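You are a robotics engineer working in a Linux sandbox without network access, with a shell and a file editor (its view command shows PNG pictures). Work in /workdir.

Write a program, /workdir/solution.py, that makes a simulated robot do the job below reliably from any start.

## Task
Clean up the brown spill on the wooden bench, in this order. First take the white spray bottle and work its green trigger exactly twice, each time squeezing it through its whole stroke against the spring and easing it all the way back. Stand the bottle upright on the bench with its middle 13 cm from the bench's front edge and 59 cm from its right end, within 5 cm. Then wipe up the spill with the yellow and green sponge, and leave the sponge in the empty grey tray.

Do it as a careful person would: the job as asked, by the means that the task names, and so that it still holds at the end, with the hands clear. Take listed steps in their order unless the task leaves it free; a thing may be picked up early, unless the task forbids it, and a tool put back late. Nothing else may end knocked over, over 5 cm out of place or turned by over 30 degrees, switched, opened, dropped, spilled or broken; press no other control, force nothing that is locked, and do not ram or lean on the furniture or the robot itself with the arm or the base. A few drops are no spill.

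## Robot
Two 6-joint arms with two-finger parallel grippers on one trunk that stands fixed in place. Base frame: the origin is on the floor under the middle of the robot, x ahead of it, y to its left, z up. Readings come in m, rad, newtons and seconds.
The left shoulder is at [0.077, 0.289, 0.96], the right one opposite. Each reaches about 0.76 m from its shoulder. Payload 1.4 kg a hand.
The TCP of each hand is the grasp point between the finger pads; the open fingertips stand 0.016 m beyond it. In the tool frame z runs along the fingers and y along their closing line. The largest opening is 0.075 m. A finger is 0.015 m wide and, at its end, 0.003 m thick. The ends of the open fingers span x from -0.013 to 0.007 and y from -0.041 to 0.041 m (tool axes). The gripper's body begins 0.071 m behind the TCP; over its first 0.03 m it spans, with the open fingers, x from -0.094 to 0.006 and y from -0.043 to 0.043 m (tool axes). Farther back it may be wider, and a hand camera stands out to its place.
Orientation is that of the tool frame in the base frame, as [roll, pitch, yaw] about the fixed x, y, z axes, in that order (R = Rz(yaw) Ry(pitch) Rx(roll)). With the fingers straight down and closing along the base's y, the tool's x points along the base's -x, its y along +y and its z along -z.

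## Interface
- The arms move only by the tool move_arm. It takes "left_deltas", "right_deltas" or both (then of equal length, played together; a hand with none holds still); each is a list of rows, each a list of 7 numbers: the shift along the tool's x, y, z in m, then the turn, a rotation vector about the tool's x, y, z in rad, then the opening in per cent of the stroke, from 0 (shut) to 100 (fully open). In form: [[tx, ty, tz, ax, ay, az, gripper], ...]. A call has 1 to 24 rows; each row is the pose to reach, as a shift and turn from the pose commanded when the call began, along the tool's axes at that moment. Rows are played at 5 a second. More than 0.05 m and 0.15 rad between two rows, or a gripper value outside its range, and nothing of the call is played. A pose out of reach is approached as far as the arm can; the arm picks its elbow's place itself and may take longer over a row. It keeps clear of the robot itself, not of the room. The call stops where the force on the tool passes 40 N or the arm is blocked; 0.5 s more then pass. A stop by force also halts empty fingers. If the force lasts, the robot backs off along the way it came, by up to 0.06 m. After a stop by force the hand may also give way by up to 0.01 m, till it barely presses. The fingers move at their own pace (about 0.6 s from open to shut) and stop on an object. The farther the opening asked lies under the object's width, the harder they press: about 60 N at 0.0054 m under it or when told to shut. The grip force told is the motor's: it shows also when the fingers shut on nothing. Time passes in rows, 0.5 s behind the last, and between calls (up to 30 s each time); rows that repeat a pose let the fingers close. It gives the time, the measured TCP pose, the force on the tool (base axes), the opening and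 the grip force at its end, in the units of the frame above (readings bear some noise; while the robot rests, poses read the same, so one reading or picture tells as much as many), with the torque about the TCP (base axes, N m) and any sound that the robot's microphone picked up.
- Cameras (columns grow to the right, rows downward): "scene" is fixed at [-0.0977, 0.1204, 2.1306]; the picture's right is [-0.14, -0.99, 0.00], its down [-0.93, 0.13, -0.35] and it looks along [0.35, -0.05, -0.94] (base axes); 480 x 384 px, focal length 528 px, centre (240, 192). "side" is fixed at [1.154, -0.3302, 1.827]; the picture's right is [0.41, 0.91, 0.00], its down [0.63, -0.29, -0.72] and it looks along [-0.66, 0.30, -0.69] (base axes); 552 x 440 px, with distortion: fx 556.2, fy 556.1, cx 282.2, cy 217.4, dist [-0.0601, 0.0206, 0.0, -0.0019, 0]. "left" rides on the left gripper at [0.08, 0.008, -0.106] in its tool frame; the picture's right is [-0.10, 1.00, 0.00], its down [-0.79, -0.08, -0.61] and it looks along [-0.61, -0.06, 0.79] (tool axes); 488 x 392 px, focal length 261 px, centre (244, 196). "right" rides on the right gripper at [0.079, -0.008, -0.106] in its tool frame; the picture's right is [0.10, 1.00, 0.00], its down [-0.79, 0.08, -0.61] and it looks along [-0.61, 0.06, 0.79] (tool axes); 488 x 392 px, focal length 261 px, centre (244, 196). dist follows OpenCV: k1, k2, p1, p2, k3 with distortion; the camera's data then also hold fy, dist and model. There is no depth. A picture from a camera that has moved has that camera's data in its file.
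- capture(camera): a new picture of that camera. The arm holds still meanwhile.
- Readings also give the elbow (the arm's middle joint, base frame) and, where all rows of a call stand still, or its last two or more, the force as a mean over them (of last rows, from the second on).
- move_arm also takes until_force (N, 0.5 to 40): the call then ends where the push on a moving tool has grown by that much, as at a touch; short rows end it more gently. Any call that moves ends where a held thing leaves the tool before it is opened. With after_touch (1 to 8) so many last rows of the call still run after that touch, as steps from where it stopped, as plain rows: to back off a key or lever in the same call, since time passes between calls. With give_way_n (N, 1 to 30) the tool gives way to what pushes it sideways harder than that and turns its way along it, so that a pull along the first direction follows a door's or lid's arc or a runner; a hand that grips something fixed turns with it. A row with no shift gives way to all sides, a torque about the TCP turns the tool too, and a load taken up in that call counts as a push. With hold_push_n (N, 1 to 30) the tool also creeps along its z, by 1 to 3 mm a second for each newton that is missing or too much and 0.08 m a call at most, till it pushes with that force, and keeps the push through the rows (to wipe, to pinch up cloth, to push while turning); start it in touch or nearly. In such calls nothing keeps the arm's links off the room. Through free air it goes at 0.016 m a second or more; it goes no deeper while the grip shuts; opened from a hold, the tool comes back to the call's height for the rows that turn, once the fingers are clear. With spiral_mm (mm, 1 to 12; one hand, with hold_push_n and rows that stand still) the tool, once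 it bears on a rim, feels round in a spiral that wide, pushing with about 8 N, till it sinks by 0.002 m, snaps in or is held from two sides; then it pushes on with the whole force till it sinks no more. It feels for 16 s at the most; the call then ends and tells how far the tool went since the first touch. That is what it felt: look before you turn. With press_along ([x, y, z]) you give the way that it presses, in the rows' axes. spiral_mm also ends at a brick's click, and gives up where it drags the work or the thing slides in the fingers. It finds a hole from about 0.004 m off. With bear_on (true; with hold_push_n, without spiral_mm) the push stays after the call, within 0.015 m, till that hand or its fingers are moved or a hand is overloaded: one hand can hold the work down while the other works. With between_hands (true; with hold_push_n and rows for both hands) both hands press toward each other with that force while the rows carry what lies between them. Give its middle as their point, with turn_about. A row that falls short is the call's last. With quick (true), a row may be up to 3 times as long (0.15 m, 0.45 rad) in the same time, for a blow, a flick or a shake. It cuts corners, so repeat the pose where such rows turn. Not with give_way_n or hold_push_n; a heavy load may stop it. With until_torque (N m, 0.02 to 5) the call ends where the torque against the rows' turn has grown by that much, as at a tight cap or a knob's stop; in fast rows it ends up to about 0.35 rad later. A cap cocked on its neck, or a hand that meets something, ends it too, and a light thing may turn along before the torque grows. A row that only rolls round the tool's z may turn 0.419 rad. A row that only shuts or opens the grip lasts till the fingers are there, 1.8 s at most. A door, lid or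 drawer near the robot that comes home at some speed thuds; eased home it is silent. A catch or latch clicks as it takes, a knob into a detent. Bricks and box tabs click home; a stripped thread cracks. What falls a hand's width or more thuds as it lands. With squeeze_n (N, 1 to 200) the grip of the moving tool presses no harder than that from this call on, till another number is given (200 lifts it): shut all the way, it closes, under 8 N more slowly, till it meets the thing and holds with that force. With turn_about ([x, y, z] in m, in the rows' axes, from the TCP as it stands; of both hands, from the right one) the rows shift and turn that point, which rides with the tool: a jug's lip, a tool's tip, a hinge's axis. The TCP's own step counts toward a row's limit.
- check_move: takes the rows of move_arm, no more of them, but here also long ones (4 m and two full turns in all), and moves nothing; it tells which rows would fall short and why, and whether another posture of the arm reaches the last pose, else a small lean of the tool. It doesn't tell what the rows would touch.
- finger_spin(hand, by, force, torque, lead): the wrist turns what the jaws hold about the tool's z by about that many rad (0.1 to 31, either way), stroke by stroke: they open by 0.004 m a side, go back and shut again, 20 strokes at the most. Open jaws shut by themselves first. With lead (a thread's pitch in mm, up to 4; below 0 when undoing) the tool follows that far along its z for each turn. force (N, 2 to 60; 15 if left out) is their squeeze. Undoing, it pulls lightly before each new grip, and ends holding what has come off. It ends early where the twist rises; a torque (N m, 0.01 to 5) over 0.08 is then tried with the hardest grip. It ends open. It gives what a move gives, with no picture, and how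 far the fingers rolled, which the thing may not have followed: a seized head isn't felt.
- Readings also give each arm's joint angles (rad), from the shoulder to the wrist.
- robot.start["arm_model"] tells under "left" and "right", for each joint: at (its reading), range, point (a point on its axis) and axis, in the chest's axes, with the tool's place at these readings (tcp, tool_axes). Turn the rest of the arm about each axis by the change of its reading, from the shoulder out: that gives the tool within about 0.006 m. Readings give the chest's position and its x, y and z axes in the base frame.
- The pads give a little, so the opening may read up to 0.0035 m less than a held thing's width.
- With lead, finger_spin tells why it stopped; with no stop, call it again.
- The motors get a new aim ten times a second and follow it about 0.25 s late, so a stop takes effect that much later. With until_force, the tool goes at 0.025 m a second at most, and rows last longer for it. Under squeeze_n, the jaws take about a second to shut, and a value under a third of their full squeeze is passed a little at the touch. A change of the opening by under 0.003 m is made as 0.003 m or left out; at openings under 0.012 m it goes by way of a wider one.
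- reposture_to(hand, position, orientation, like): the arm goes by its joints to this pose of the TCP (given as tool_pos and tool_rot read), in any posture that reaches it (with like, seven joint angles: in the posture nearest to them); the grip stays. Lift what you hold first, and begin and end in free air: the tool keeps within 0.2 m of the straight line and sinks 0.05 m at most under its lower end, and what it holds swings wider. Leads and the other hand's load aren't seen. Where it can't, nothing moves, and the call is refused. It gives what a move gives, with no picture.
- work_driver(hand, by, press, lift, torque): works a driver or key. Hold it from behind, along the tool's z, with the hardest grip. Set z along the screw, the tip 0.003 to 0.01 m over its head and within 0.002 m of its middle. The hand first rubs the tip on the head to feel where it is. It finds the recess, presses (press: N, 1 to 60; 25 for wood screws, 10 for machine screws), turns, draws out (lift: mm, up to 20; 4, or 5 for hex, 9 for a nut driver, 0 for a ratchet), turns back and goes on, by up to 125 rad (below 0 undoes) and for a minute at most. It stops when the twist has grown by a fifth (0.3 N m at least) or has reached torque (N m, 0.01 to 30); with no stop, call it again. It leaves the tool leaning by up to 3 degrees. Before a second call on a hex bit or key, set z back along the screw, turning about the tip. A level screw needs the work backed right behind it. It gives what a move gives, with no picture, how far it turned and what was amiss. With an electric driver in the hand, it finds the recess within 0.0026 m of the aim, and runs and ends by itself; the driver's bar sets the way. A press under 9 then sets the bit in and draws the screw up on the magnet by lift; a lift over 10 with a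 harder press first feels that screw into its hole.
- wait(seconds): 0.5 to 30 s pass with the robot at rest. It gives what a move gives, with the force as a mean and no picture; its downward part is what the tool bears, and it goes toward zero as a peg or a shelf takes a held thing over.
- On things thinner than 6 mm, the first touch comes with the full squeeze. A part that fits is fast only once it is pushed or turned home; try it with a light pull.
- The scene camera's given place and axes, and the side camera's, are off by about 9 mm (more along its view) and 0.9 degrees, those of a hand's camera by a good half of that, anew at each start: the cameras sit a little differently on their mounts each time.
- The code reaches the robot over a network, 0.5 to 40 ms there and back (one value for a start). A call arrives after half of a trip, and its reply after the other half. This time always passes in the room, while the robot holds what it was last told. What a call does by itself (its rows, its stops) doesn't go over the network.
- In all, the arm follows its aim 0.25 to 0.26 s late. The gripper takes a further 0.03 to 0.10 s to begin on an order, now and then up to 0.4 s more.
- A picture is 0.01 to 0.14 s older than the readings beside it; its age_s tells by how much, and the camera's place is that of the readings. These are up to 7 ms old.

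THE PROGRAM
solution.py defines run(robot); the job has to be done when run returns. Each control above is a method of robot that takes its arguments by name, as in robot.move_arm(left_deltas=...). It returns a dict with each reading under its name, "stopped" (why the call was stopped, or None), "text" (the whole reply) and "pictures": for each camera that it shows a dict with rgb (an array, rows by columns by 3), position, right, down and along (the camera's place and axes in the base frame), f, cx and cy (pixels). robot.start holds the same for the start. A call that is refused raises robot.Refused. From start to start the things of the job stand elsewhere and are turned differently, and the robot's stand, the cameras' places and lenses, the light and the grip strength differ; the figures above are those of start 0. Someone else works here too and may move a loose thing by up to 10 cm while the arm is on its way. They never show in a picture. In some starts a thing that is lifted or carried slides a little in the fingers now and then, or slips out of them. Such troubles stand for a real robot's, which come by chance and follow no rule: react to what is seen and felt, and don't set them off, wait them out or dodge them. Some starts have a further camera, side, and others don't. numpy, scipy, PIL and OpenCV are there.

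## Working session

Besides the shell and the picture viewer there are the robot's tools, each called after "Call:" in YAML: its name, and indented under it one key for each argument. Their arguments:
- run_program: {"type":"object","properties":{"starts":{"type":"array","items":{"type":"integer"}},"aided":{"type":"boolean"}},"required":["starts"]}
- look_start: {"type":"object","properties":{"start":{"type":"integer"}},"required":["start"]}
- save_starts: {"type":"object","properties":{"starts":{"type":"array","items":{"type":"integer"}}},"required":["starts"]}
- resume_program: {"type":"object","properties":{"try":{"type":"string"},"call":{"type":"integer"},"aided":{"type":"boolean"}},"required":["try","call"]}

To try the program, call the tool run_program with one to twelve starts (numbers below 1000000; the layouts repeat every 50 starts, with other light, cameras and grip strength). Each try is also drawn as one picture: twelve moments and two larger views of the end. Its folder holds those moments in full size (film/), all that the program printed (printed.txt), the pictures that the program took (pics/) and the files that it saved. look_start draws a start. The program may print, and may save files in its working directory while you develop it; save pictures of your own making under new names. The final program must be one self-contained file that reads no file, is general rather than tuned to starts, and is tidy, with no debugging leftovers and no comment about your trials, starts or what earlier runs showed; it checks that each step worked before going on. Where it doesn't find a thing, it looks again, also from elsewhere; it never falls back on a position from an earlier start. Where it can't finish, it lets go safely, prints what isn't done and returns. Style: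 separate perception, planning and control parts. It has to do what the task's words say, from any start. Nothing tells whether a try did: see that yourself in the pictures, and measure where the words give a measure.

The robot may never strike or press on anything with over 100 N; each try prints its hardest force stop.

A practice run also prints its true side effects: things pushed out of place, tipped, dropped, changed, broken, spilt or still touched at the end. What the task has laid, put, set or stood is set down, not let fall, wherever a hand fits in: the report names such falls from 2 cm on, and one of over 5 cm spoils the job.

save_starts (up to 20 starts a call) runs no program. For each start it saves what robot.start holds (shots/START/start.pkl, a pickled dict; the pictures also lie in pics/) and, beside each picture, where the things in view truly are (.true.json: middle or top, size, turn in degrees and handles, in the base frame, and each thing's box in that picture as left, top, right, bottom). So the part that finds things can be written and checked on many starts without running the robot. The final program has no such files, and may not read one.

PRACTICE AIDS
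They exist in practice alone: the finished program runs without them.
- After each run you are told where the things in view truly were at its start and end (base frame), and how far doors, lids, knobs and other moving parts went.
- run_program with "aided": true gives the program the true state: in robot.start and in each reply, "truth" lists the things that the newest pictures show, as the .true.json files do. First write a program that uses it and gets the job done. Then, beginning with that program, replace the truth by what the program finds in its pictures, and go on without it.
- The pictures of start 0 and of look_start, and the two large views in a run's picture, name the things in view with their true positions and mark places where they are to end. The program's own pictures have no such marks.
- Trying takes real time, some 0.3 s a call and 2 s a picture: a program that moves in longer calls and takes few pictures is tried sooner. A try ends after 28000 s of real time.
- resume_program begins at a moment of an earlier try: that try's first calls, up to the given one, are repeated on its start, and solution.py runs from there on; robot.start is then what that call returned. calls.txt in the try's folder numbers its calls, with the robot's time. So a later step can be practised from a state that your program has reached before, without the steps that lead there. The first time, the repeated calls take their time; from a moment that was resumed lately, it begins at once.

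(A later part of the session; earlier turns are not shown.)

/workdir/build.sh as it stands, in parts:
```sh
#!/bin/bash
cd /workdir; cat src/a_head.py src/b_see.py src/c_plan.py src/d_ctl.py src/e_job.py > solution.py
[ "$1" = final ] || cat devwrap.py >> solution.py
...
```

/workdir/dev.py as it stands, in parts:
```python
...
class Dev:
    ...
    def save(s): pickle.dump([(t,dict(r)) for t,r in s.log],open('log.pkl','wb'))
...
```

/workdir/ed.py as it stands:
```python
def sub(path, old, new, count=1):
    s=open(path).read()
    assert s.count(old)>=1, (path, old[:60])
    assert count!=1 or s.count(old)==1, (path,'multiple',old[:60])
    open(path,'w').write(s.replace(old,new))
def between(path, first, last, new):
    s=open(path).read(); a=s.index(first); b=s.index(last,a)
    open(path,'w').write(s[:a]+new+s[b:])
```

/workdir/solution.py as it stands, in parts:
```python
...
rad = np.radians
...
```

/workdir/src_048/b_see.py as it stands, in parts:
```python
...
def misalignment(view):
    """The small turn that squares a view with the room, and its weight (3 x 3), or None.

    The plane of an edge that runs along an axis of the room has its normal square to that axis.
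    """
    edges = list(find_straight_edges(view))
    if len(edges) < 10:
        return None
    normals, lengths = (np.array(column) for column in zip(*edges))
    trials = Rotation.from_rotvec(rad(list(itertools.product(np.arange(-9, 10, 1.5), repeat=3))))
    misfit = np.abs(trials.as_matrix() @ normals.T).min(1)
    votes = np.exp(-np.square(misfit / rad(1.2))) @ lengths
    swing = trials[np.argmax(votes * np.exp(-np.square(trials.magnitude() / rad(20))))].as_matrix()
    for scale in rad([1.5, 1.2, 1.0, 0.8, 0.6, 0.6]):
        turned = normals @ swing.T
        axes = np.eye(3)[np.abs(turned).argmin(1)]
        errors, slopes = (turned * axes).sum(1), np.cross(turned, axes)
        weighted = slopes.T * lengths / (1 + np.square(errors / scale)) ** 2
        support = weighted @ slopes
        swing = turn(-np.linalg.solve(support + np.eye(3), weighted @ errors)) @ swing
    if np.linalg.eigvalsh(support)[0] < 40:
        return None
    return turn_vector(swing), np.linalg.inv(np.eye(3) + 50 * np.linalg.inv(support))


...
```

```bash
cd /workdir && python - <<'E'
from ed import sub
sub('src/b_see.py','''    trials = Rotation.from_rotvec(rad(list(itertools.product(np.arange(-9, 10, 1.5), repeat=3))))
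    misfit = np.abs(trials.as_matrix() @ normals.T).min(1)''','''    grid = Rotation.from_rotvec(rad(list(itertools.product(np.arange(-9, 10, 1.5), repeat=3))))
    misfit = np.abs(grid.as_matrix() @ normals.T).min(1)''')
sub('src/b_see.py','''    swing = trials[np.argmax(votes * np.exp(-np.square(trials.magnitude() / rad(20))))].as_matrix()''','''    swing = grid[np.argmax(votes * np.exp(-np.square(grid.magnitude() / rad(20))))].as_matrix()''')
E
./build.sh final && python lint.py; grep -n -E "trials|_REC|pickle" solution.py; md5sum solution.py; tail -22 solution.py
```

```text
unused def run 1850
unused arg far_to_near _eye
8d7781b9bfe62fc3b3642bbdf0d4c7a9  solution.py
        hand.rise_to(0.18)
        self.engaged = False


def run(robot):
    left, right = Link(robot).hands
    undone = ["spraying twice", "standing the bottle at its place", "wiping up the spill",
              "leaving the sponge in the tray"]
    work = None
    try:
        site = persist(lambda: survey(left, right), lambda: None)
        bottle, sponge = BottleWork(left, right, site), SpongeWork(left, right, site)
        for work, step in ((bottle, bottle.spray), (bottle, bottle.stand_at_goal),
                           (sponge, sponge.wipe), (sponge, sponge.put_away)):
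            persist(step, work.let_go)
            undone.pop(0)
        print("The job is done.")
    except Trouble as trouble:
        print(f"Giving up: {trouble}. Not done: {', '.join(undone)}.")
        for _ in range(3 if work else 0):
            with contextlib.suppress(Trouble):
                return work.let_go()
```

Call:
run_program:
  starts: [240,241,242,243,244,245,246,247,248,249,250,251]

```text
start 240: the program ran to its end; ended at 295 s after 154 calls; force stops 0; side effects: none; picture: runs/049_start240/film.png
truly, at the start (base frame, m): spray bottle trigger middle [0.495, -0.19, 0.945], turned to -0.0 degrees (shut 0.0, open 20.0); spray bottle middle [0.508, -0.155, 0.855], turned 69.0 degrees; bench front strip top [0.5, 0.05, 0.72], turned -90.0 degrees; sponge middle [0.417, 0.137, 0.736]; fittings tray middle [0.493, 0.325, 0.742], turned 173.0 degrees
truly, at the end (base frame, m): spray bottle trigger middle [0.516, -0.258, 0.945], turned to -0.0 degrees (shut 0.0, open 20.0); spray bottle middle [0.48, -0.252, 0.855], turned 170.0 degrees; bench front strip top [0.5, 0.05, 0.72], turned -90.0 degrees; sponge middle [0.483, 0.329, 0.74]; fittings tray middle [0.481, 0.327, 0.742], turned 174.0 degrees
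truly, parts that move: spray bottle trigger turns from 0 (shut) to 20 (open) degrees: -0 at the start, -0 to 20 on the way, -0 at the end; screwdriver reverse button slides from 0 (shut) to 3 (open) mm: -0 at the start, -0 to -0 on the way, -0 at the end; screwdriver forward button slides from 0 (shut) to 3 (open) mm: -0 at the start, -0 to -0 on the way, -0 at the end; screwdriver bit holder turns from 0 (shut) to 360 (open) degrees: 0 at the start, 0 to 0 on the way, 0 at the end
The job is done.

start 241: the program ran to its end; ended at 250 s after 129 calls; force stops 0; side effects: none; picture: runs/049_start241/film.png
truly, at the start (base frame, m): spray bottle trigger middle [0.444, -0.104, 0.945], turned to -0.0 degrees (shut 0.0, open 20.0); spray bottle middle [0.412, -0.086, 0.855], turned 151.0 degrees; bench front strip top [0.45, 0.1, 0.72], turned -90.0 degrees; sponge middle [0.398, 0.223, 0.736]; fittings tray middle [0.46, 0.384, 0.742], turned -166.0 degrees
truly, at the end (base frame, m): spray bottle trigger middle [0.468, -0.201, 0.945], turned to -0.0 degrees (shut 0.0, open 20.0); spray bottle middle [0.431, -0.201, 0.855], turned 180.0 degrees; bench front strip top [0.45, 0.1, 0.72], turned -90.0 degrees; sponge middle [0.45, 0.38, 0.74]; fittings tray middle [0.449, 0.382, 0.742], turned -165.0 degrees
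truly, parts that move: spray bottle trigger turns from 0 (shut) to 20 (open) degrees: -0 at the start, -0 to 20 on the way, -0 at the end; screwdriver reverse button slides from 0 (shut) to 3 (open) mm: -0 at the start, -0 to -0 on the way, -0 at the end; screwdriver forward button slides from 0 (shut) to 3 (open) mm: -0 at the start, -0 to -0 on the way, -0 at the end; screwdriver bit holder turns from 0 (shut) to 360 (open) degrees: 0 at the start, 0 to 0 on the way, 0 at the end
The job is done.

start 242: the program ran to its end; ended at 332 s after 172 calls; force stops 0; side effects: none; picture: runs/049_start242/film.png
truly, at the start (base frame, m): spray bottle trigger middle [0.503, -0.18, 0.945], turned to -0.0 degrees (shut 0.0, open 20.0); spray bottle middle [0.536, -0.164, 0.855], turned 25.0 degrees; bench front strip top [0.5, 0.05, 0.72], turned -90.0 degrees; sponge middle [0.587, 0.143, 0.736]; fittings tray middle [0.505, 0.429, 0.742], turned -180.0 degrees
truly, at the end (base frame, m): spray bottle trigger middle [0.538, -0.263, 0.945], turned to -0.0 degrees (shut 0.0, open 20.0); spray bottle middle [0.502, -0.257, 0.855], turned 170.0 degrees; bench front strip top [0.5, 0.05, 0.72], turned -90.0 degrees; sponge middle [0.5, 0.44, 0.74]; fittings tray middle [0.5, 0.428, 0.742], turned 179.0 degrees
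truly, parts that move: spray bottle trigger turns from 0 (shut) to 20 (open) degrees: -0 at the start, -0 to 20 on the way, -0 at the end; screwdriver reverse button slides from 0 (shut) to 3 (open) mm: -0 at the start, -0 to -0 on the way, -0 at the end; screwdriver forward button slides from 0 (shut) to 3 (open) mm: -0 at the start, -0 to -0 on the way, -0 at the end; screwdriver bit holder turns from 0 (shut) to 360 (open) degrees: 0 at the start, 0 to 0 on the way, 0 at the end
The job is done.

start 243: the program ran to its end; ended at 235 s after 121 calls; force stops 0; side effects: none; picture: runs/049_start243/film.png
truly, at the start (base frame, m): spray bottle trigger middle [0.588, -0.067, 0.945], turned to -0.0 degrees (shut 0.0, open 20.0); spray bottle middle [0.568, -0.098, 0.855], turned -123.0 degrees; bench front strip top [0.5, 0.1, 0.72], turned -90.0 degrees; sponge middle [0.452, 0.184, 0.736]; fittings tray middle [0.516, 0.435, 0.742], turned -76.0 degrees
truly, at the end (base frame, m): spray bottle trigger middle [0.525, -0.196, 0.945], turned to -0.0 degrees (shut 0.0, open 20.0); spray bottle middle [0.489, -0.202, 0.855], turned -169.0 degrees; bench front strip top [0.5, 0.1, 0.72], turned -90.0 degrees; sponge middle [0.522, 0.438, 0.74]; fittings tray middle [0.516, 0.435, 0.742], turned -76.0 degrees
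truly, parts that move: spray bottle trigger turns from 0 (shut) to 20 (open) degrees: -0 at the start, -0 to 20 on the way, -0 at the end; screwdriver reverse button slides from 0 (shut) to 3 (open) mm: -0 at the start, -0 to -0 on the way, -0 at the end; screwdriver forward button slides from 0 (shut) to 3 (open) mm: -0 at the start, -0 to -0 on the way, -0 at the end; screwdriver bit holder turns from 0 (shut) to 360 (open) degrees: 0 at the start, 0 to 0 on the way, 0 at the end
The job is done.

start 244: the program ran to its end; ended at 239 s after 127 calls; force stops 0; side effects: none; picture: runs/049_start244/film.png
truly, at the start (base frame, m): spray bottle trigger middle [0.433, -0.163, 0.945], turned to -0.0 degrees (shut 0.0, open 20.0); spray bottle middle [0.413, -0.194, 0.855], turned -122.0 degrees; bench front strip top [0.5, 0.0, 0.72], turned -90.0 degrees; sponge middle [0.482, 0.097, 0.736]; fittings tray middle [0.498, 0.317, 0.742], turned -25.0 degrees
truly, at the end (base frame, m): spray bottle trigger middle [0.528, -0.315, 0.945], turned to -0.0 degrees (shut 0.0, open 20.0); spray bottle middle [0.492, -0.309, 0.855], turned 170.0 degrees; bench front strip top [0.5, 0.0, 0.72], turned -90.0 degrees; sponge middle [0.499, 0.33, 0.74]; fittings tray middle [0.496, 0.317, 0.742], turned -26.0 degrees
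truly, parts that move: spray bottle trigger turns from 0 (shut) to 20 (open) degrees: -0 at the start, -0 to 20 on the way, -0 at the end; screwdriver reverse button slides from 0 (shut) to 3 (open) mm: -0 at the start, -0 to -0 on the way, -0 at the end; screwdriver forward button slides from 0 (shut) to 3 (open) mm: -0 at the start, -0 to -0 on the way, -0 at the end; screwdriver bit holder turns from 0 (shut) to 360 (open) degrees: 0 at the start, 0 to 0 on the way, 0 at the end
The job is done.

start 245: the program ran to its end; ended at 324 s after 172 calls; force stops 0; side effects: none; picture: runs/049_start245/film.png
truly, at the start (base frame, m): spray bottle trigger middle [0.456, -0.15, 0.945], turned to -0.0 degrees (shut 0.0, open 20.0); spray bottle middle [0.48, -0.122, 0.855], turned 49.0 degrees; bench front strip top [0.55, 0.05, 0.72], turned -90.0 degrees; sponge middle [0.495, 0.112, 0.736]; fittings tray middle [0.523, 0.278, 0.742], turned -113.0 degrees
truly, at the end (base frame, m): spray bottle trigger middle [0.569, -0.256, 0.945], turned to -0.0 degrees (shut 0.0, open 20.0); spray bottle middle [0.533, -0.257, 0.855], turned -180.0 degrees; bench front strip top [0.55, 0.05, 0.72], turned -90.0 degrees; sponge middle [0.522, 0.279, 0.74]; fittings tray middle [0.523, 0.278, 0.742], turned -113.0 degrees
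truly, parts that move: spray bottle trigger turns from 0 (shut) to 20 (open) degrees: -0 at the start, -0 to 20 on the way, -0 at the end; screwdriver reverse button slides from 0 (shut) to 3 (open) mm: -0 at the start, -0 to -0 on the way, -0 at the end; screwdriver forward button slides from 0 (shut) to 3 (open) mm: -0 at the start, -0 to -0 on the way, -0 at the end; screwdriver bit holder turns from 0 (shut) to 360 (open) degrees: 0 at the start, 0 to 0 on the way, 0 at the end
The job is done.

start 246: the program ran to its end; ended at 283 s after 145 calls; force stops 0; side effects: none; picture: runs/049_start246/film.png
truly, at the start (base frame, m): spray bottle trigger middle [0.365, -0.098, 0.945], turned to -0.0 degrees (shut 0.0, open 20.0); spray bottle middle [0.4, -0.111, 0.855], turned -21.0 degrees; bench front strip top [0.45, 0.05, 0.72], turned -90.0 degrees; sponge middle [0.44, 0.131, 0.736]; fittings tray middle [0.447, 0.396, 0.742], turned 151.0 degrees
truly, at the end (base frame, m): spray bottle trigger middle [0.477, -0.259, 0.945], turned to -0.0 degrees (shut 0.0, open 20.0); spray bottle middle [0.441, -0.253, 0.855], turned 170.0 degrees; bench front strip top [0.45, 0.05, 0.72], turned -90.0 degrees; sponge middle [0.442, 0.403, 0.74]; fittings tray middle [0.444, 0.397, 0.742], turned 151.0 degrees
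truly, parts that move: spray bottle trigger turns from 0 (shut) to 20 (open) degrees: -0 at the start, -0 to 20 on the way, -0 at the end; screwdriver reverse button slides from 0 (shut) to 3 (open) mm: -0 at the start, -0 to -0 on the way, -0 at the end; screwdriver forward button slides from 0 (shut) to 3 (open) mm: -0 at the start, -0 to -0 on the way, -0 at the end; screwdriver bit holder turns from 0 (shut) to 360 (open) degrees: 0 at the start, 0 to 0 on the way, 0 at the end
The job is done.

start 247: the program ran to its end; ended at 368 s after 199 calls; force stops 0; side effects: none; picture: runs/049_start247/film.png
truly, at the start (base frame, m): spray bottle trigger middle [0.425, -0.163, 0.945], turned to -0.0 degrees (shut 0.0, open 20.0); spray bottle middle [0.447, -0.134, 0.855], turned 53.0 degrees; bench front strip top [0.45, 0.05, 0.72], turned -90.0 degrees; sponge middle [0.375, 0.159, 0.736]; fittings tray middle [0.483, 0.308, 0.742], turned -106.0 degrees
truly, at the end (base frame, m): spray bottle trigger middle [0.472, -0.255, 0.945], turned to -0.0 degrees (shut 0.0, open 20.0); spray bottle middle [0.436, -0.249, 0.855], turned 171.0 degrees; bench front strip top [0.45, 0.05, 0.72], turned -90.0 degrees; sponge middle [0.491, 0.309, 0.74]; fittings tray middle [0.483, 0.308, 0.742], turned -106.0 degrees
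truly, parts that move: spray bottle trigger turns from 0 (shut) to 20 (open) degrees: -0 at the start, -0 to 20 on the way, -0 at the end; screwdriver reverse button slides from 0 (shut) to 3 (open) mm: -0 at the start, -0 to -0 on the way, -0 at the end; screwdriver forward button slides from 0 (shut) to 3 (open) mm: -0 at the start, -0 to -0 on the way, -0 at the end; screwdriver bit holder turns from 0 (shut) to 360 (open) degrees: 0 at the start, 0 to 0 on the way, 0 at the end
Setback: stopped in row 15 (right hand): the held thing left the tool.
Setback: stopped in row 6 (right hand): the held thing left the tool.
The job is done.

start 248: the program ran to its end; ended at 244 s after 127 calls; force stops 0; side effects: none; picture: runs/049_start248/film.png
truly, at the start (base frame, m): spray bottle trigger middle [0.597, -0.145, 0.945], turned to -0.0 degrees (shut 0.0, open 20.0); spray bottle middle [0.563, -0.131, 0.855], turned 157.0 degrees; bench front strip top [0.5, 0.1, 0.72], turned -90.0 degrees; sponge middle [0.557, 0.187, 0.736]; fittings tray middle [0.512, 0.34, 0.742], turned 72.0 degrees
truly, at the end (base frame, m): spray bottle trigger middle [0.521, -0.205, 0.945], turned to -0.0 degrees (shut 0.0, open 20.0); spray bottle middle [0.484, -0.205, 0.855], turned -179.0 degrees; bench front strip top [0.5, 0.1, 0.72], turned -90.0 degrees; sponge middle [0.515, 0.341, 0.74]; fittings tray middle [0.512, 0.34, 0.742], turned 72.0 degrees
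truly, parts that move: spray bottle trigger turns from 0 (shut) to 20 (open) degrees: -0 at the start, -0 to 20 on the way, -0 at the end; screwdriver reverse button slides from 0 (shut) to 3 (open) mm: -0 at the start, -0 to -0 on the way, -0 at the end; screwdriver forward button slides from 0 (shut) to 3 (open) mm: -0 at the start, -0 to -0 on the way, -0 at the end; screwdriver bit holder turns from 0 (shut) to 360 (open) degrees: 0 at the start, 0 to 0 on the way, 0 at the end
The job is done.

start 249: the program ran to its end; ended at 244 s after 128 calls; force stops 0; side effects: none; picture: runs/049_start249/film.png
truly, at the start (base frame, m): spray bottle trigger middle [0.522, -0.073, 0.945], turned to -0.0 degrees (shut 0.0, open 20.0); spray bottle middle [0.51, -0.108, 0.855], turned -110.0 degrees; bench front strip top [0.5, 0.1, 0.72], turned -90.0 degrees; sponge middle [0.489, 0.221, 0.736]; fittings tray middle [0.526, 0.459, 0.742], turned -141.0 degrees
truly, at the end (base frame, m): spray bottle trigger middle [0.523, -0.209, 0.945], turned to -0.0 degrees (shut 0.0, open 20.0); spray bottle middle [0.486, -0.209, 0.855], turned -180.0 degrees; bench front strip top [0.5, 0.1, 0.72], turned -90.0 degrees; sponge middle [0.526, 0.45, 0.74]; fittings tray middle [0.521, 0.456, 0.742], turned -140.0 degrees
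truly, parts that move: spray bottle trigger turns from 0 (shut) to 20 (open) degrees: -0 at the start, -0 to 20 on the way, -0 at the end; screwdriver reverse button slides from 0 (shut) to 3 (open) mm: -0 at the start, -0 to -0 on the way, -0 at the end; screwdriver forward button slides from 0 (shut) to 3 (open) mm: -0 at the start, -0 to -0 on the way, -0 at the end; screwdriver bit holder turns from 0 (shut) to 360 (open) degrees: 0 at the start, 0 to 0 on the way, 0 at the end
The job is done.

start 250: the program ran to its end; ended at 298 s after 157 calls; force stops 0; side effects: none; picture: runs/049_start250/film.png
truly, at the start (base frame, m): spray bottle trigger middle [0.394, -0.169, 0.945], turned to -0.0 degrees (shut 0.0, open 20.0); spray bottle middle [0.403, -0.133, 0.855], turned 75.0 degrees; bench front strip top [0.45, 0.05, 0.72], turned -90.0 degrees; sponge middle [0.386, 0.132, 0.736]; fittings tray middle [0.397, 0.394, 0.742], turned -121.0 degrees
truly, at the end (base frame, m): spray bottle trigger middle [0.465, -0.269, 0.945], turned to -0.0 degrees (shut 0.0, open 20.0); spray bottle middle [0.43, -0.256, 0.855], turned 160.0 degrees; bench front strip top [0.45, 0.05, 0.72], turned -90.0 degrees; sponge middle [0.401, 0.393, 0.74]; fittings tray middle [0.397, 0.394, 0.742], turned -121.0 degrees
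truly, parts that move: spray bottle trigger turns from 0 (shut) to 20 (open) degrees: -0 at the start, -0 to 20 on the way, -0 at the end; screwdriver forward button slides from 0 (shut) to 3 (open) mm: -0 at the start, -0 to -0 on the way, -0 at the end; screwdriver reverse button slides from 0 (shut) to 3 (open) mm: -0 at the start, -0 to -0 on the way, -0 at the end; screwdriver bit holder turns from 0 (shut) to 360 (open) degrees: 0 at the start, 0 to 0 on the way, 0 at the end
The job is done.

start 251: the program ran to its end; ended at 245 s after 130 calls; force stops 0; side effects: none; picture: runs/049_start251/film.png
truly, at the start (base frame, m): spray bottle trigger middle [0.59, -0.19, 0.945], turned to -0.0 degrees (shut 0.0, open 20.0); spray bottle middle [0.563, -0.214, 0.855], turned -139.0 degrees; bench front strip top [0.5, 0.0, 0.72], turned -90.0 degrees; sponge middle [0.521, 0.062, 0.736]; fittings tray middle [0.528, 0.36, 0.742], turned 64.0 degrees
truly, at the end (base frame, m): spray bottle trigger middle [0.515, -0.311, 0.945], turned to -0.0 degrees (shut 0.0, open 20.0); spray bottle middle [0.479, -0.305, 0.855], turned 170.0 degrees; bench front strip top [0.5, 0.0, 0.72], turned -90.0 degrees; sponge middle [0.542, 0.361, 0.74]; fittings tray middle [0.528, 0.36, 0.742], turned 64.0 degrees
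truly, parts that move: spray bottle trigger turns from 0 (shut) to 20 (open) degrees: -0 at the start, -0 to 20 on the way, -0 at the end; screwdriver reverse button slides from 0 (shut) to 3 (open) mm: -0 at the start, -0 to -0 on the way, -0 at the end; screwdriver forward button slides from 0 (shut) to 3 (open) mm: -0 at the start, -0 to -0 on the way, -0 at the end; screwdriver bit holder turns from 0 (shut) to 360 (open) degrees: 0 at the start, 0 to 0 on the way, 0 at the end
The sponge clings to a finger.
The job is done.
```

```bash
cd /workdir && ls runs/049_start240 runs/049_start240/film | head -40; head -c 1200 runs/049_start240/calls.txt; python - <<'E'
from PIL import Image, ImageDraw
import glob
ds=sorted(glob.glob('runs/049_start*'))
W,H=440,352
m=Image.new('RGB',(W*4,H*3))
for i,d in enumerate(ds):
    im=Image.open(d+'/film.png').convert('RGB').crop((70,600,570,1000)).resize((W,H))
    ImageDraw.Draw(im).text((5,5),d[-3:],fill=(255,255,0))
    m.paste(im,((i%4)*W,(i//4)*H))
m.save('v/ends049.png')
E
```

```text
runs/049_start240:
calls.txt
film
film.png
pics
printed.txt
solution.py

runs/049_start240/film:
00_0s.png
01_23s.png
02_45s.png
03_62s.png
04_82s.png
05_99s.png
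06_118s.png
07_144s.png
08_176s.png
09_214s.png
10_252s.png
11_295s.png
1 2.4 s move_arm
2 4.4 s move_arm
3 8.5 s move_arm
4 8.6 s capture
5 13.1 s move_arm
6 13.2 s capture
7 17.4 s move_arm
8 20.2 s move_arm
9 20.2 s capture
10 23.2 s move_arm
11 23.2 s capture
12 28.7 s move_arm
13 30.4 s move_arm
14 30.4 s capture
15 32.9 s move_arm
16 32.9 s capture
17 39.9 s move_arm
18 42.5 s move_arm
19 43.4 s move_arm
20 44.5 s move_arm
21 45.5 s move_arm
22 45.5 s capture
23 46.9 s move_arm
24 47.9 s move_arm
25 47.9 s capture
26 49.7 s move_arm
27 50.7 s move_arm
28 52.0 s move_arm
29 55.1 s move_arm
30 56.3 s move_arm
31 61.6 s move_arm
32 63.6 s move_arm
33 64.8 s move_arm
34 65.9 s move_arm
35 70.1 s move_arm
36 72.0 s move_arm
37 73.8 s move_arm
38 76.9 s move_arm
39 77.0 s capture
40 80.6 s move_arm
41 82.5 s move_arm
42 82.5 s capture
43 84.1 s move_arm
44 85.1 s move_arm
45 86.0 s move_arm
46 86.0 s capture
47 87.7 s move_arm
48 88.6 s move_arm
49 90.1 s move_arm
50 93.0 s move_arm
51 94.1 s move_arm
52 99.5 s move_arm
53 104.8 s move_arm
54 110.2 s move_arm
55 111.5 s move_arm
56 113.7 s move_arm
57 114.6 s move_arm
58 115.6 s move_arm
59 115.6 s capture
60 117.1 s move_arm
61 118.0 s move_arm
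62 118.0 s capture
63 119.5 s move_arm
64 120.4 s move_ar
```

View /workdir/v/ends049.png

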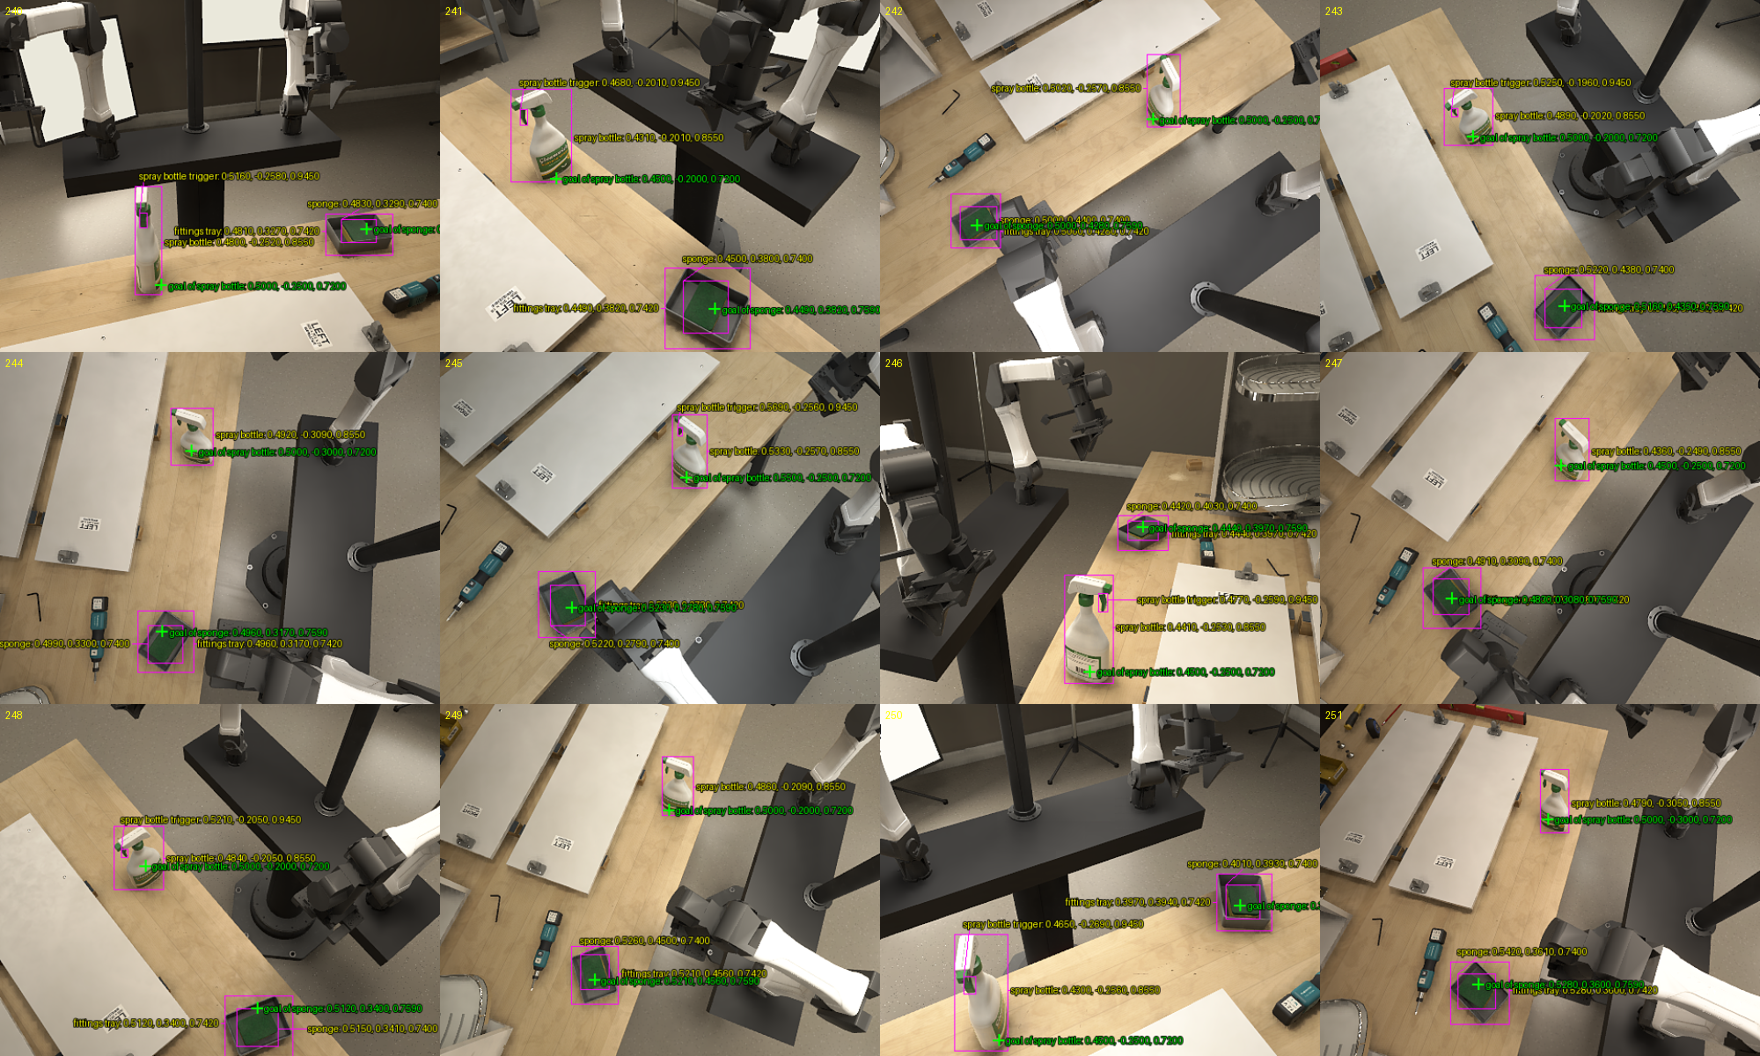

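Call:
run_program:
  starts: [1252,1253,1254,1255,1256,1257,1258,1259,1260,1261,1262,1263]

```text
start 1252: the program ran to its end; ended at 284 s after 149 calls; force stops 0; side effects: none; picture: runs/050_start1252/film.png
truly, at the start (base frame, m): spray bottle trigger middle [0.441, -0.16, 0.945], turned to -0.0 degrees (shut 0.0, open 20.0); spray bottle middle [0.431, -0.124, 0.855], turned 106.0 degrees; bench front strip top [0.5, 0.1, 0.72], turned -90.0 degrees; sponge middle [0.409, 0.168, 0.736]; fittings tray middle [0.505, 0.352, 0.742], turned -43.0 degrees
truly, at the end (base frame, m): spray bottle trigger middle [0.518, -0.211, 0.945], turned to -0.0 degrees (shut 0.0, open 20.0); spray bottle middle [0.481, -0.211, 0.855], turned -180.0 degrees; bench front strip top [0.5, 0.1, 0.72], turned -90.0 degrees; sponge middle [0.504, 0.358, 0.74]; fittings tray middle [0.503, 0.353, 0.742], turned -44.0 degrees
truly, parts that move: spray bottle trigger turns from 0 (shut) to 20 (open) degrees: -0 at the start, -0 to 20 on the way, -0 at the end; screwdriver reverse button slides from 0 (shut) to 3 (open) mm: -0 at the start, -0 to -0 on the way, -0 at the end; screwdriver forward button slides from 0 (shut) to 3 (open) mm: -0 at the start, -0 to -0 on the way, -0 at the end; screwdriver bit holder turns from 0 (shut) to 360 (open) degrees: 0 at the start, 0 to 0 on the way, 0 at the end
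The job is done.

start 1253: the program ran to its end; ended at 278 s after 142 calls; force stops 0; side effects: none; picture: runs/050_start1253/film.png
truly, at the start (base frame, m): spray bottle trigger middle [0.437, -0.211, 0.945], turned to -0.0 degrees (shut 0.0, open 20.0); spray bottle middle [0.419, -0.178, 0.855], turned 118.0 degrees; bench front strip top [0.5, 0.0, 0.72], turned -90.0 degrees; sponge middle [0.449, 0.125, 0.736]; fittings tray middle [0.457, 0.337, 0.742], turned -60.0 degrees
truly, at the end (base frame, m): spray bottle trigger middle [0.519, -0.312, 0.945], turned to -0.0 degrees (shut 0.0, open 20.0); spray bottle middle [0.483, -0.306, 0.855], turned 171.0 degrees; bench front strip top [0.5, 0.0, 0.72], turned -90.0 degrees; sponge middle [0.464, 0.341, 0.74]; fittings tray middle [0.457, 0.337, 0.742], turned -60.0 degrees
truly, parts that move: spray bottle trigger turns from 0 (shut) to 20 (open) degrees: -0 at the start, -0 to 20 on the way, -0 at the end; screwdriver reverse button slides from 0 (shut) to 3 (open) mm: -0 at the start, -0 to -0 on the way, -0 at the end; screwdriver forward button slides from 0 (shut) to 3 (open) mm: -0 at the start, -0 to -0 on the way, -0 at the end; screwdriver bit holder turns from 0 (shut) to 360 (open) degrees: 0 at the start, 0 to 0 on the way, 0 at the end
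The job is done.

start 1254: the program ran to its end; ended at 288 s after 153 calls; force stops 0; side effects: none; picture: runs/050_start1254/film.png
truly, at the start (base frame, m): spray bottle trigger middle [0.586, -0.101, 0.945], turned to -0.0 degrees (shut 0.0, open 20.0); spray bottle middle [0.554, -0.12, 0.855], turned -150.0 degrees; bench front strip top [0.5, 0.1, 0.72], turned -90.0 degrees; sponge middle [0.412, 0.192, 0.736]; fittings tray middle [0.538, 0.422, 0.742], turned -73.0 degrees
truly, at the end (base frame, m): spray bottle trigger middle [0.522, -0.215, 0.945], turned to -0.0 degrees (shut 0.0, open 20.0); spray bottle middle [0.486, -0.215, 0.855], turned -179.0 degrees; bench front strip top [0.5, 0.1, 0.72], turned -90.0 degrees; sponge middle [0.544, 0.424, 0.74]; fittings tray middle [0.538, 0.422, 0.742], turned -73.0 degrees
truly, parts that move: spray bottle trigger turns from 0 (shut) to 20 (open) degrees: -0 at the start, -0 to 20 on the way, -0 at the end; screwdriver reverse button slides from 0 (shut) to 3 (open) mm: -0 at the start, -0 to -0 on the way, -0 at the end; screwdriver forward button slides from 0 (shut) to 3 (open) mm: -0 at the start, -0 to -0 on the way, -0 at the end; screwdriver bit holder turns from 0 (shut) to 360 (open) degrees: 0 at the start, 0 to 0 on the way, 0 at the end
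Setback: stopped in row 6 (right hand): the held thing left the tool.
The job is done.

start 1255: the program ran to its end; ended at 323 s after 170 calls; force stops 0; side effects: none; picture: runs/050_start1255/film.png
truly, at the start (base frame, m): spray bottle trigger middle [0.58, -0.123, 0.945], turned to -0.0 degrees (shut 0.0, open 20.0); spray bottle middle [0.616, -0.12, 0.855], turned 5.0 degrees; bench front strip top [0.55, 0.1, 0.72], turned -90.0 degrees; sponge middle [0.517, 0.186, 0.736]; fittings tray middle [0.498, 0.448, 0.742], turned 153.0 degrees
truly, at the end (base frame, m): spray bottle trigger middle [0.575, -0.206, 0.945], turned to -0.0 degrees (shut 0.0, open 20.0); spray bottle middle [0.539, -0.212, 0.855], turned -170.0 degrees; bench front strip top [0.55, 0.1, 0.72], turned -90.0 degrees; sponge middle [0.497, 0.456, 0.74]; fittings tray middle [0.497, 0.448, 0.742], turned 153.0 degrees
truly, parts that move: spray bottle trigger turns from 0 (shut) to 20 (open) degrees: -0 at the start, -0 to 20 on the way, -0 at the end; screwdriver reverse button slides from 0 (shut) to 3 (open) mm: -0 at the start, -0 to -0 on the way, -0 at the end; screwdriver forward button slides from 0 (shut) to 3 (open) mm: -0 at the start, -0 to -0 on the way, -0 at the end; screwdriver bit holder turns from 0 (shut) to 360 (open) degrees: 0 at the start, 0 to 0 on the way, 0 at the end
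The job is done.

start 1256: the program ran to its end; ended at 296 s after 148 calls; force stops 0; side effects: none; picture: runs/050_start1256/film.png
truly, at the start (base frame, m): spray bottle trigger middle [0.509, -0.151, 0.945], turned to -0.0 degrees (shut 0.0, open 20.0); spray bottle middle [0.507, -0.115, 0.855], turned 93.0 degrees; bench front strip top [0.55, 0.05, 0.72], turned -90.0 degrees; sponge middle [0.563, 0.111, 0.736]; fittings tray middle [0.615, 0.383, 0.742], turned -31.0 degrees
truly, at the end (base frame, m): spray bottle trigger middle [0.575, -0.261, 0.945], turned to -0.0 degrees (shut 0.0, open 20.0); spray bottle middle [0.538, -0.261, 0.855], turned -180.0 degrees; bench front strip top [0.55, 0.05, 0.72], turned -90.0 degrees; sponge middle [0.614, 0.389, 0.74]; fittings tray middle [0.614, 0.383, 0.742], turned -31.0 degrees
truly, parts that move: spray bottle trigger turns from 0 (shut) to 20 (open) degrees: -0 at the start, -0 to 20 on the way, -0 at the end; screwdriver reverse button slides from 0 (shut) to 3 (open) mm: -0 at the start, -0 to -0 on the way, -0 at the end; screwdriver forward button slides from 0 (shut) to 3 (open) mm: -0 at the start, -0 to -0 on the way, -0 at the end; screwdriver bit holder turns from 0 (shut) to 360 (open) degrees: 0 at the start, 0 to 0 on the way, 0 at the end
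The job is done.

start 1257: the program ran to its end; ended at 297 s after 156 calls; force stops 0; side effects: none; picture: runs/050_start1257/film.png
truly, at the start (base frame, m): spray bottle trigger middle [0.446, -0.161, 0.945], turned to -0.0 degrees (shut 0.0, open 20.0); spray bottle middle [0.468, -0.132, 0.855], turned 52.0 degrees; bench front strip top [0.45, 0.05, 0.72], turned -90.0 degrees; sponge middle [0.386, 0.15, 0.736]; fittings tray middle [0.379, 0.283, 0.742], turned -92.0 degrees
truly, at the end (base frame, m): spray bottle trigger middle [0.476, -0.258, 0.945], turned to -0.0 degrees (shut 0.0, open 20.0); spray bottle middle [0.44, -0.251, 0.855], turned 170.0 degrees; bench front strip top [0.45, 0.05, 0.72], turned -90.0 degrees; sponge middle [0.392, 0.283, 0.74]; fittings tray middle [0.379, 0.283, 0.742], turned -92.0 degrees
truly, parts that move: spray bottle trigger turns from 0 (shut) to 20 (open) degrees: -0 at the start, -0 to 20 on the way, -0 at the end; screwdriver reverse button slides from 0 (shut) to 3 (open) mm: -0 at the start, -0 to -0 on the way, -0 at the end; screwdriver forward button slides from 0 (shut) to 3 (open) mm: -0 at the start, -0 to -0 on the way, -0 at the end; screwdriver bit holder turns from 0 (shut) to 360 (open) degrees: 0 at the start, 0 to 0 on the way, 0 at the end
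The job is done.

start 1258: the program ran to its end; ended at 245 s after 123 calls; force stops 0; side effects: none; picture: runs/050_start1258/film.png
truly, at the start (base frame, m): spray bottle trigger middle [0.502, -0.129, 0.945], turned to -0.0 degrees (shut 0.0, open 20.0); spray bottle middle [0.493, -0.165, 0.855], turned -106.0 degrees; bench front strip top [0.45, 0.05, 0.72], turned -90.0 degrees; sponge middle [0.515, 0.137, 0.736]; fittings tray middle [0.43, 0.35, 0.742], turned 33.0 degrees
truly, at the end (base frame, m): spray bottle trigger middle [0.473, -0.285, 0.945], turned to -0.0 degrees (shut 0.0, open 20.0); spray bottle middle [0.438, -0.273, 0.855], turned 161.0 degrees; bench front strip top [0.45, 0.05, 0.72], turned -90.0 degrees; sponge middle [0.431, 0.346, 0.74]; fittings tray middle [0.43, 0.35, 0.742], turned 33.0 degrees
truly, parts that move: spray bottle trigger turns from 0 (shut) to 20 (open) degrees: -0 at the start, -0 to 20 on the way, -0 at the end; screwdriver reverse button slides from 0 (shut) to 3 (open) mm: -0 at the start, -0 to -0 on the way, -0 at the end; screwdriver forward button slides from 0 (shut) to 3 (open) mm: -0 at the start, -0 to -0 on the way, -0 at the end; screwdriver bit holder turns from 0 (shut) to 360 (open) degrees: 0 at the start, 0 to 0 on the way, 0 at the end
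The job is done.

start 1259: the program ran to its end; ended at 288 s after 150 calls; force stops 0; side effects: none; picture: runs/050_start1259/film.png
truly, at the start (base frame, m): spray bottle trigger middle [0.452, -0.101, 0.945], turned to -0.0 degrees (shut 0.0, open 20.0); spray bottle middle [0.483, -0.122, 0.855], turned -34.0 degrees; bench front strip top [0.55, 0.05, 0.72], turned -90.0 degrees; sponge middle [0.498, 0.17, 0.736]; fittings tray middle [0.562, 0.363, 0.742], turned 160.0 degrees
truly, at the end (base frame, m): spray bottle trigger middle [0.575, -0.255, 0.945], turned to -0.0 degrees (shut 0.0, open 20.0); spray bottle middle [0.538, -0.255, 0.855], turned -180.0 degrees; bench front strip top [0.55, 0.05, 0.72], turned -90.0 degrees; sponge middle [0.561, 0.374, 0.74]; fittings tray middle [0.558, 0.363, 0.742], turned 160.0 degrees
truly, parts that move: spray bottle trigger turns from 0 (shut) to 20 (open) degrees: -0 at the start, -0 to 20 on the way, -0 at the end; screwdriver reverse button slides from 0 (shut) to 3 (open) mm: -0 at the start, -0 to -0 on the way, -0 at the end; screwdriver forward button slides from 0 (shut) to 3 (open) mm: -0 at the start, -0 to -0 on the way, -0 at the end; screwdriver bit holder turns from 0 (shut) to 360 (open) degrees: 0 at the start, 0 to 0 on the way, 0 at the end
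The job is done.

start 1260: the program ran to its end; ended at 288 s after 155 calls; force stops 0; side effects: none; picture: runs/050_start1260/film.png
truly, at the start (base frame, m): spray bottle trigger middle [0.448, -0.172, 0.945], turned to -0.0 degrees (shut 0.0, open 20.0); spray bottle middle [0.432, -0.139, 0.855], turned 116.0 degrees; bench front strip top [0.5, 0.05, 0.72], turned -90.0 degrees; sponge middle [0.493, 0.149, 0.736]; fittings tray middle [0.507, 0.343, 0.742], turned -58.0 degrees
truly, at the end (base frame, m): spray bottle trigger middle [0.524, -0.266, 0.945], turned to -0.0 degrees (shut 0.0, open 20.0); spray bottle middle [0.488, -0.26, 0.855], turned 170.0 degrees; bench front strip top [0.5, 0.05, 0.72], turned -90.0 degrees; sponge middle [0.511, 0.347, 0.74]; fittings tray middle [0.507, 0.343, 0.742], turned -58.0 degrees
truly, parts that move: spray bottle trigger turns from 0 (shut) to 20 (open) degrees: -0 at the start, -0 to 20 on the way, -0 at the end; screwdriver reverse button slides from 0 (shut) to 3 (open) mm: -0 at the start, -0 to -0 on the way, -0 at the end; screwdriver forward button slides from 0 (shut) to 3 (open) mm: -0 at the start, -0 to -0 on the way, -0 at the end; screwdriver bit holder turns from 0 (shut) to 360 (open) degrees: 0 at the start, 0 to 0 on the way, 0 at the end
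The job is done.

start 1261: the program ran to its end; ended at 255 s after 128 calls; force stops 0; side effects: none; picture: runs/050_start1261/film.png
truly, at the start (base frame, m): spray bottle trigger middle [0.565, -0.208, 0.945], turned to -0.0 degrees (shut 0.0, open 20.0); spray bottle middle [0.528, -0.206, 0.855], turned 177.0 degrees; bench front strip top [0.5, 0.0, 0.72], turned -90.0 degrees; sponge middle [0.451, 0.126, 0.736]; fittings tray middle [0.579, 0.27, 0.742], turned 10.0 degrees
truly, at the end (base frame, m): spray bottle trigger middle [0.528, -0.309, 0.945], turned to -0.0 degrees (shut 0.0, open 20.0); spray bottle middle [0.492, -0.303, 0.855], turned 171.0 degrees; bench front strip top [0.5, 0.0, 0.72], turned -90.0 degrees; sponge middle [0.564, 0.272, 0.74]; fittings tray middle [0.568, 0.27, 0.742], turned 11.0 degrees
truly, parts that move: spray bottle trigger turns from 0 (shut) to 20 (open) degrees: -0 at the start, -0 to 20 on the way, -0 at the end; screwdriver reverse button slides from 0 (shut) to 3 (open) mm: -0 at the start, -0 to -0 on the way, -0 at the end; screwdriver forward button slides from 0 (shut) to 3 (open) mm: -0 at the start, -0 to -0 on the way, -0 at the end; screwdriver bit holder turns from 0 (shut) to 360 (open) degrees: 0 at the start, 0 to 0 on the way, 0 at the end
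The job is done.

start 1262: the program ran to its end; ended at 318 s after 168 calls; force stops 0; side effects: none; picture: runs/050_start1262/film.png
truly, at the start (base frame, m): spray bottle trigger middle [0.41, -0.169, 0.945], turned to -0.0 degrees (shut 0.0, open 20.0); spray bottle middle [0.446, -0.163, 0.855], turned 9.0 degrees; bench front strip top [0.5, 0.05, 0.72], turned -90.0 degrees; sponge middle [0.477, 0.162, 0.736]; fittings tray middle [0.43, 0.346, 0.742], turned 24.0 degrees
truly, at the end (base frame, m): spray bottle trigger middle [0.53, -0.267, 0.945], turned to -0.0 degrees (shut 0.0, open 20.0); spray bottle middle [0.494, -0.261, 0.855], turned 171.0 degrees; bench front strip top [0.5, 0.05, 0.72], turned -90.0 degrees; sponge middle [0.428, 0.344, 0.74]; fittings tray middle [0.429, 0.346, 0.742], turned 25.0 degrees
truly, parts that move: spray bottle trigger turns from 0 (shut) to 20 (open) degrees: -0 at the start, -0 to 20 on the way, -0 at the end; screwdriver reverse button slides from 0 (shut) to 3 (open) mm: -0 at the start, -0 to -0 on the way, -0 at the end; screwdriver forward button slides from 0 (shut) to 3 (open) mm: -0 at the start, -0 to -0 on the way, -0 at the end; screwdriver bit holder turns from 0 (shut) to 360 (open) degrees: 0 at the start, 0 to 0 on the way, 0 at the end
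The job is done.

start 1263: the program ran to its end; ended at 246 s after 135 calls; force stops 0; side effects: none; picture: runs/050_start1263/film.png
truly, at the start (base frame, m): spray bottle trigger middle [0.531, -0.044, 0.945], turned to -0.0 degrees (shut 0.0, open 20.0); spray bottle middle [0.506, -0.07, 0.855], turned -134.0 degrees; bench front strip top [0.5, 0.1, 0.72], turned -90.0 degrees; sponge middle [0.553, 0.183, 0.736]; fittings tray middle [0.494, 0.307, 0.742], turned -100.0 degrees
truly, at the end (base frame, m): spray bottle trigger middle [0.531, -0.198, 0.945], turned to -0.0 degrees (shut 0.0, open 20.0); spray bottle middle [0.495, -0.205, 0.855], turned -170.0 degrees; bench front strip top [0.5, 0.1, 0.72], turned -90.0 degrees; sponge middle [0.502, 0.307, 0.74]; fittings tray middle [0.494, 0.307, 0.742], turned -100.0 degrees
truly, parts that move: spray bottle trigger turns from 0 (shut) to 20 (open) degrees: -0 at the start, -0 to 20 on the way, -0 at the end; screwdriver reverse button slides from 0 (shut) to 3 (open) mm: -0 at the start, -0 to -0 on the way, -0 at the end; screwdriver forward button slides from 0 (shut) to 3 (open) mm: -0 at the start, -0 to -0 on the way, -0 at the end; screwdriver bit holder turns from 0 (shut) to 360 (open) degrees: 0 at the start, 0 to 0 on the way, 0 at the end
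The job is done.
```

```bash
cd /workdir && md5sum solution.py runs/050_start1263/solution.py runs/049_start240/solution.py; ls runs/050_start1252/pics | tail -8; python - <<'E'
from PIL import Image, ImageDraw
import glob
ds=sorted(glob.glob('runs/050_start*'))
W,H=300,240
m=Image.new('RGB',(W*6,H*4))
for i,d in enumerate(ds):
    fs=sorted(glob.glob(d+'/film/*.png'))
    for j,f in enumerate((fs[0],fs[-1])):
        im=Image.open(f).convert('RGB').resize((W,H))
        ImageDraw.Draw(im).text((5,5),d[-4:]+(' start',' end')[j],fill=(255,255,0))
        m.paste(im,(((i%3)*2+j)*W,(i//3)*H))
m.save('v/ends050.png')
E
python - <<'E'
# bottle middle at the end against the true goal (strip x, strip y - 0.30), from the reports
import numpy as np
R=[(.48,-.252,.5,.05),(.431,-.201,.45,.1),(.502,-.257,.5,.05),(.489,-.202,.5,.1),(.492,-.309,.5,0),(.533,-.257,.55,.05),(.441,-.253,.45,.05),(.436,-.249,.45,.05),(.484,-.205,.5,.1),(.486,-.209,.5,.1),(.43,-.256,.45,.05),(.479,-.305,.5,0),
(.481,-.211,.5,.1),(.483,-.306,.5,0),(.486,-.215,.5,.1),(.539,-.212,.55,.1),(.538,-.261,.55,.05),(.44,-.251,.45,.05),(.438,-.273,.45,.05),(.538,-.255,.55,.05),(.488,-.26,.5,.05),(.492,-.303,.5,0),(.494,-.261,.5,.05),(.495,-.205,.5,.1)]
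print(np.round([np.hypot(a-c,b-d+.3) for a,b,c,d in R],3))
E
```

```text
8d7781b9bfe62fc3b3642bbdf0d4c7a9  solution.py
8d7781b9bfe62fc3b3642bbdf0d4c7a9  runs/050_start1263/solution.py
8d7781b9bfe62fc3b3642bbdf0d4c7a9  runs/049_start240/solution.py
174_left.json
174_left.png
176_left.json
176_left.png
178_left.json
178_left.png
181_left.json
181_left.png
[0.02  0.019 0.007 0.011 0.012 0.018 0.009 0.014 0.017 0.017 0.021 0.022
 0.022 0.018 0.021 0.016 0.016 0.01  0.026 0.013 0.016 0.009 0.013 0.007]
```

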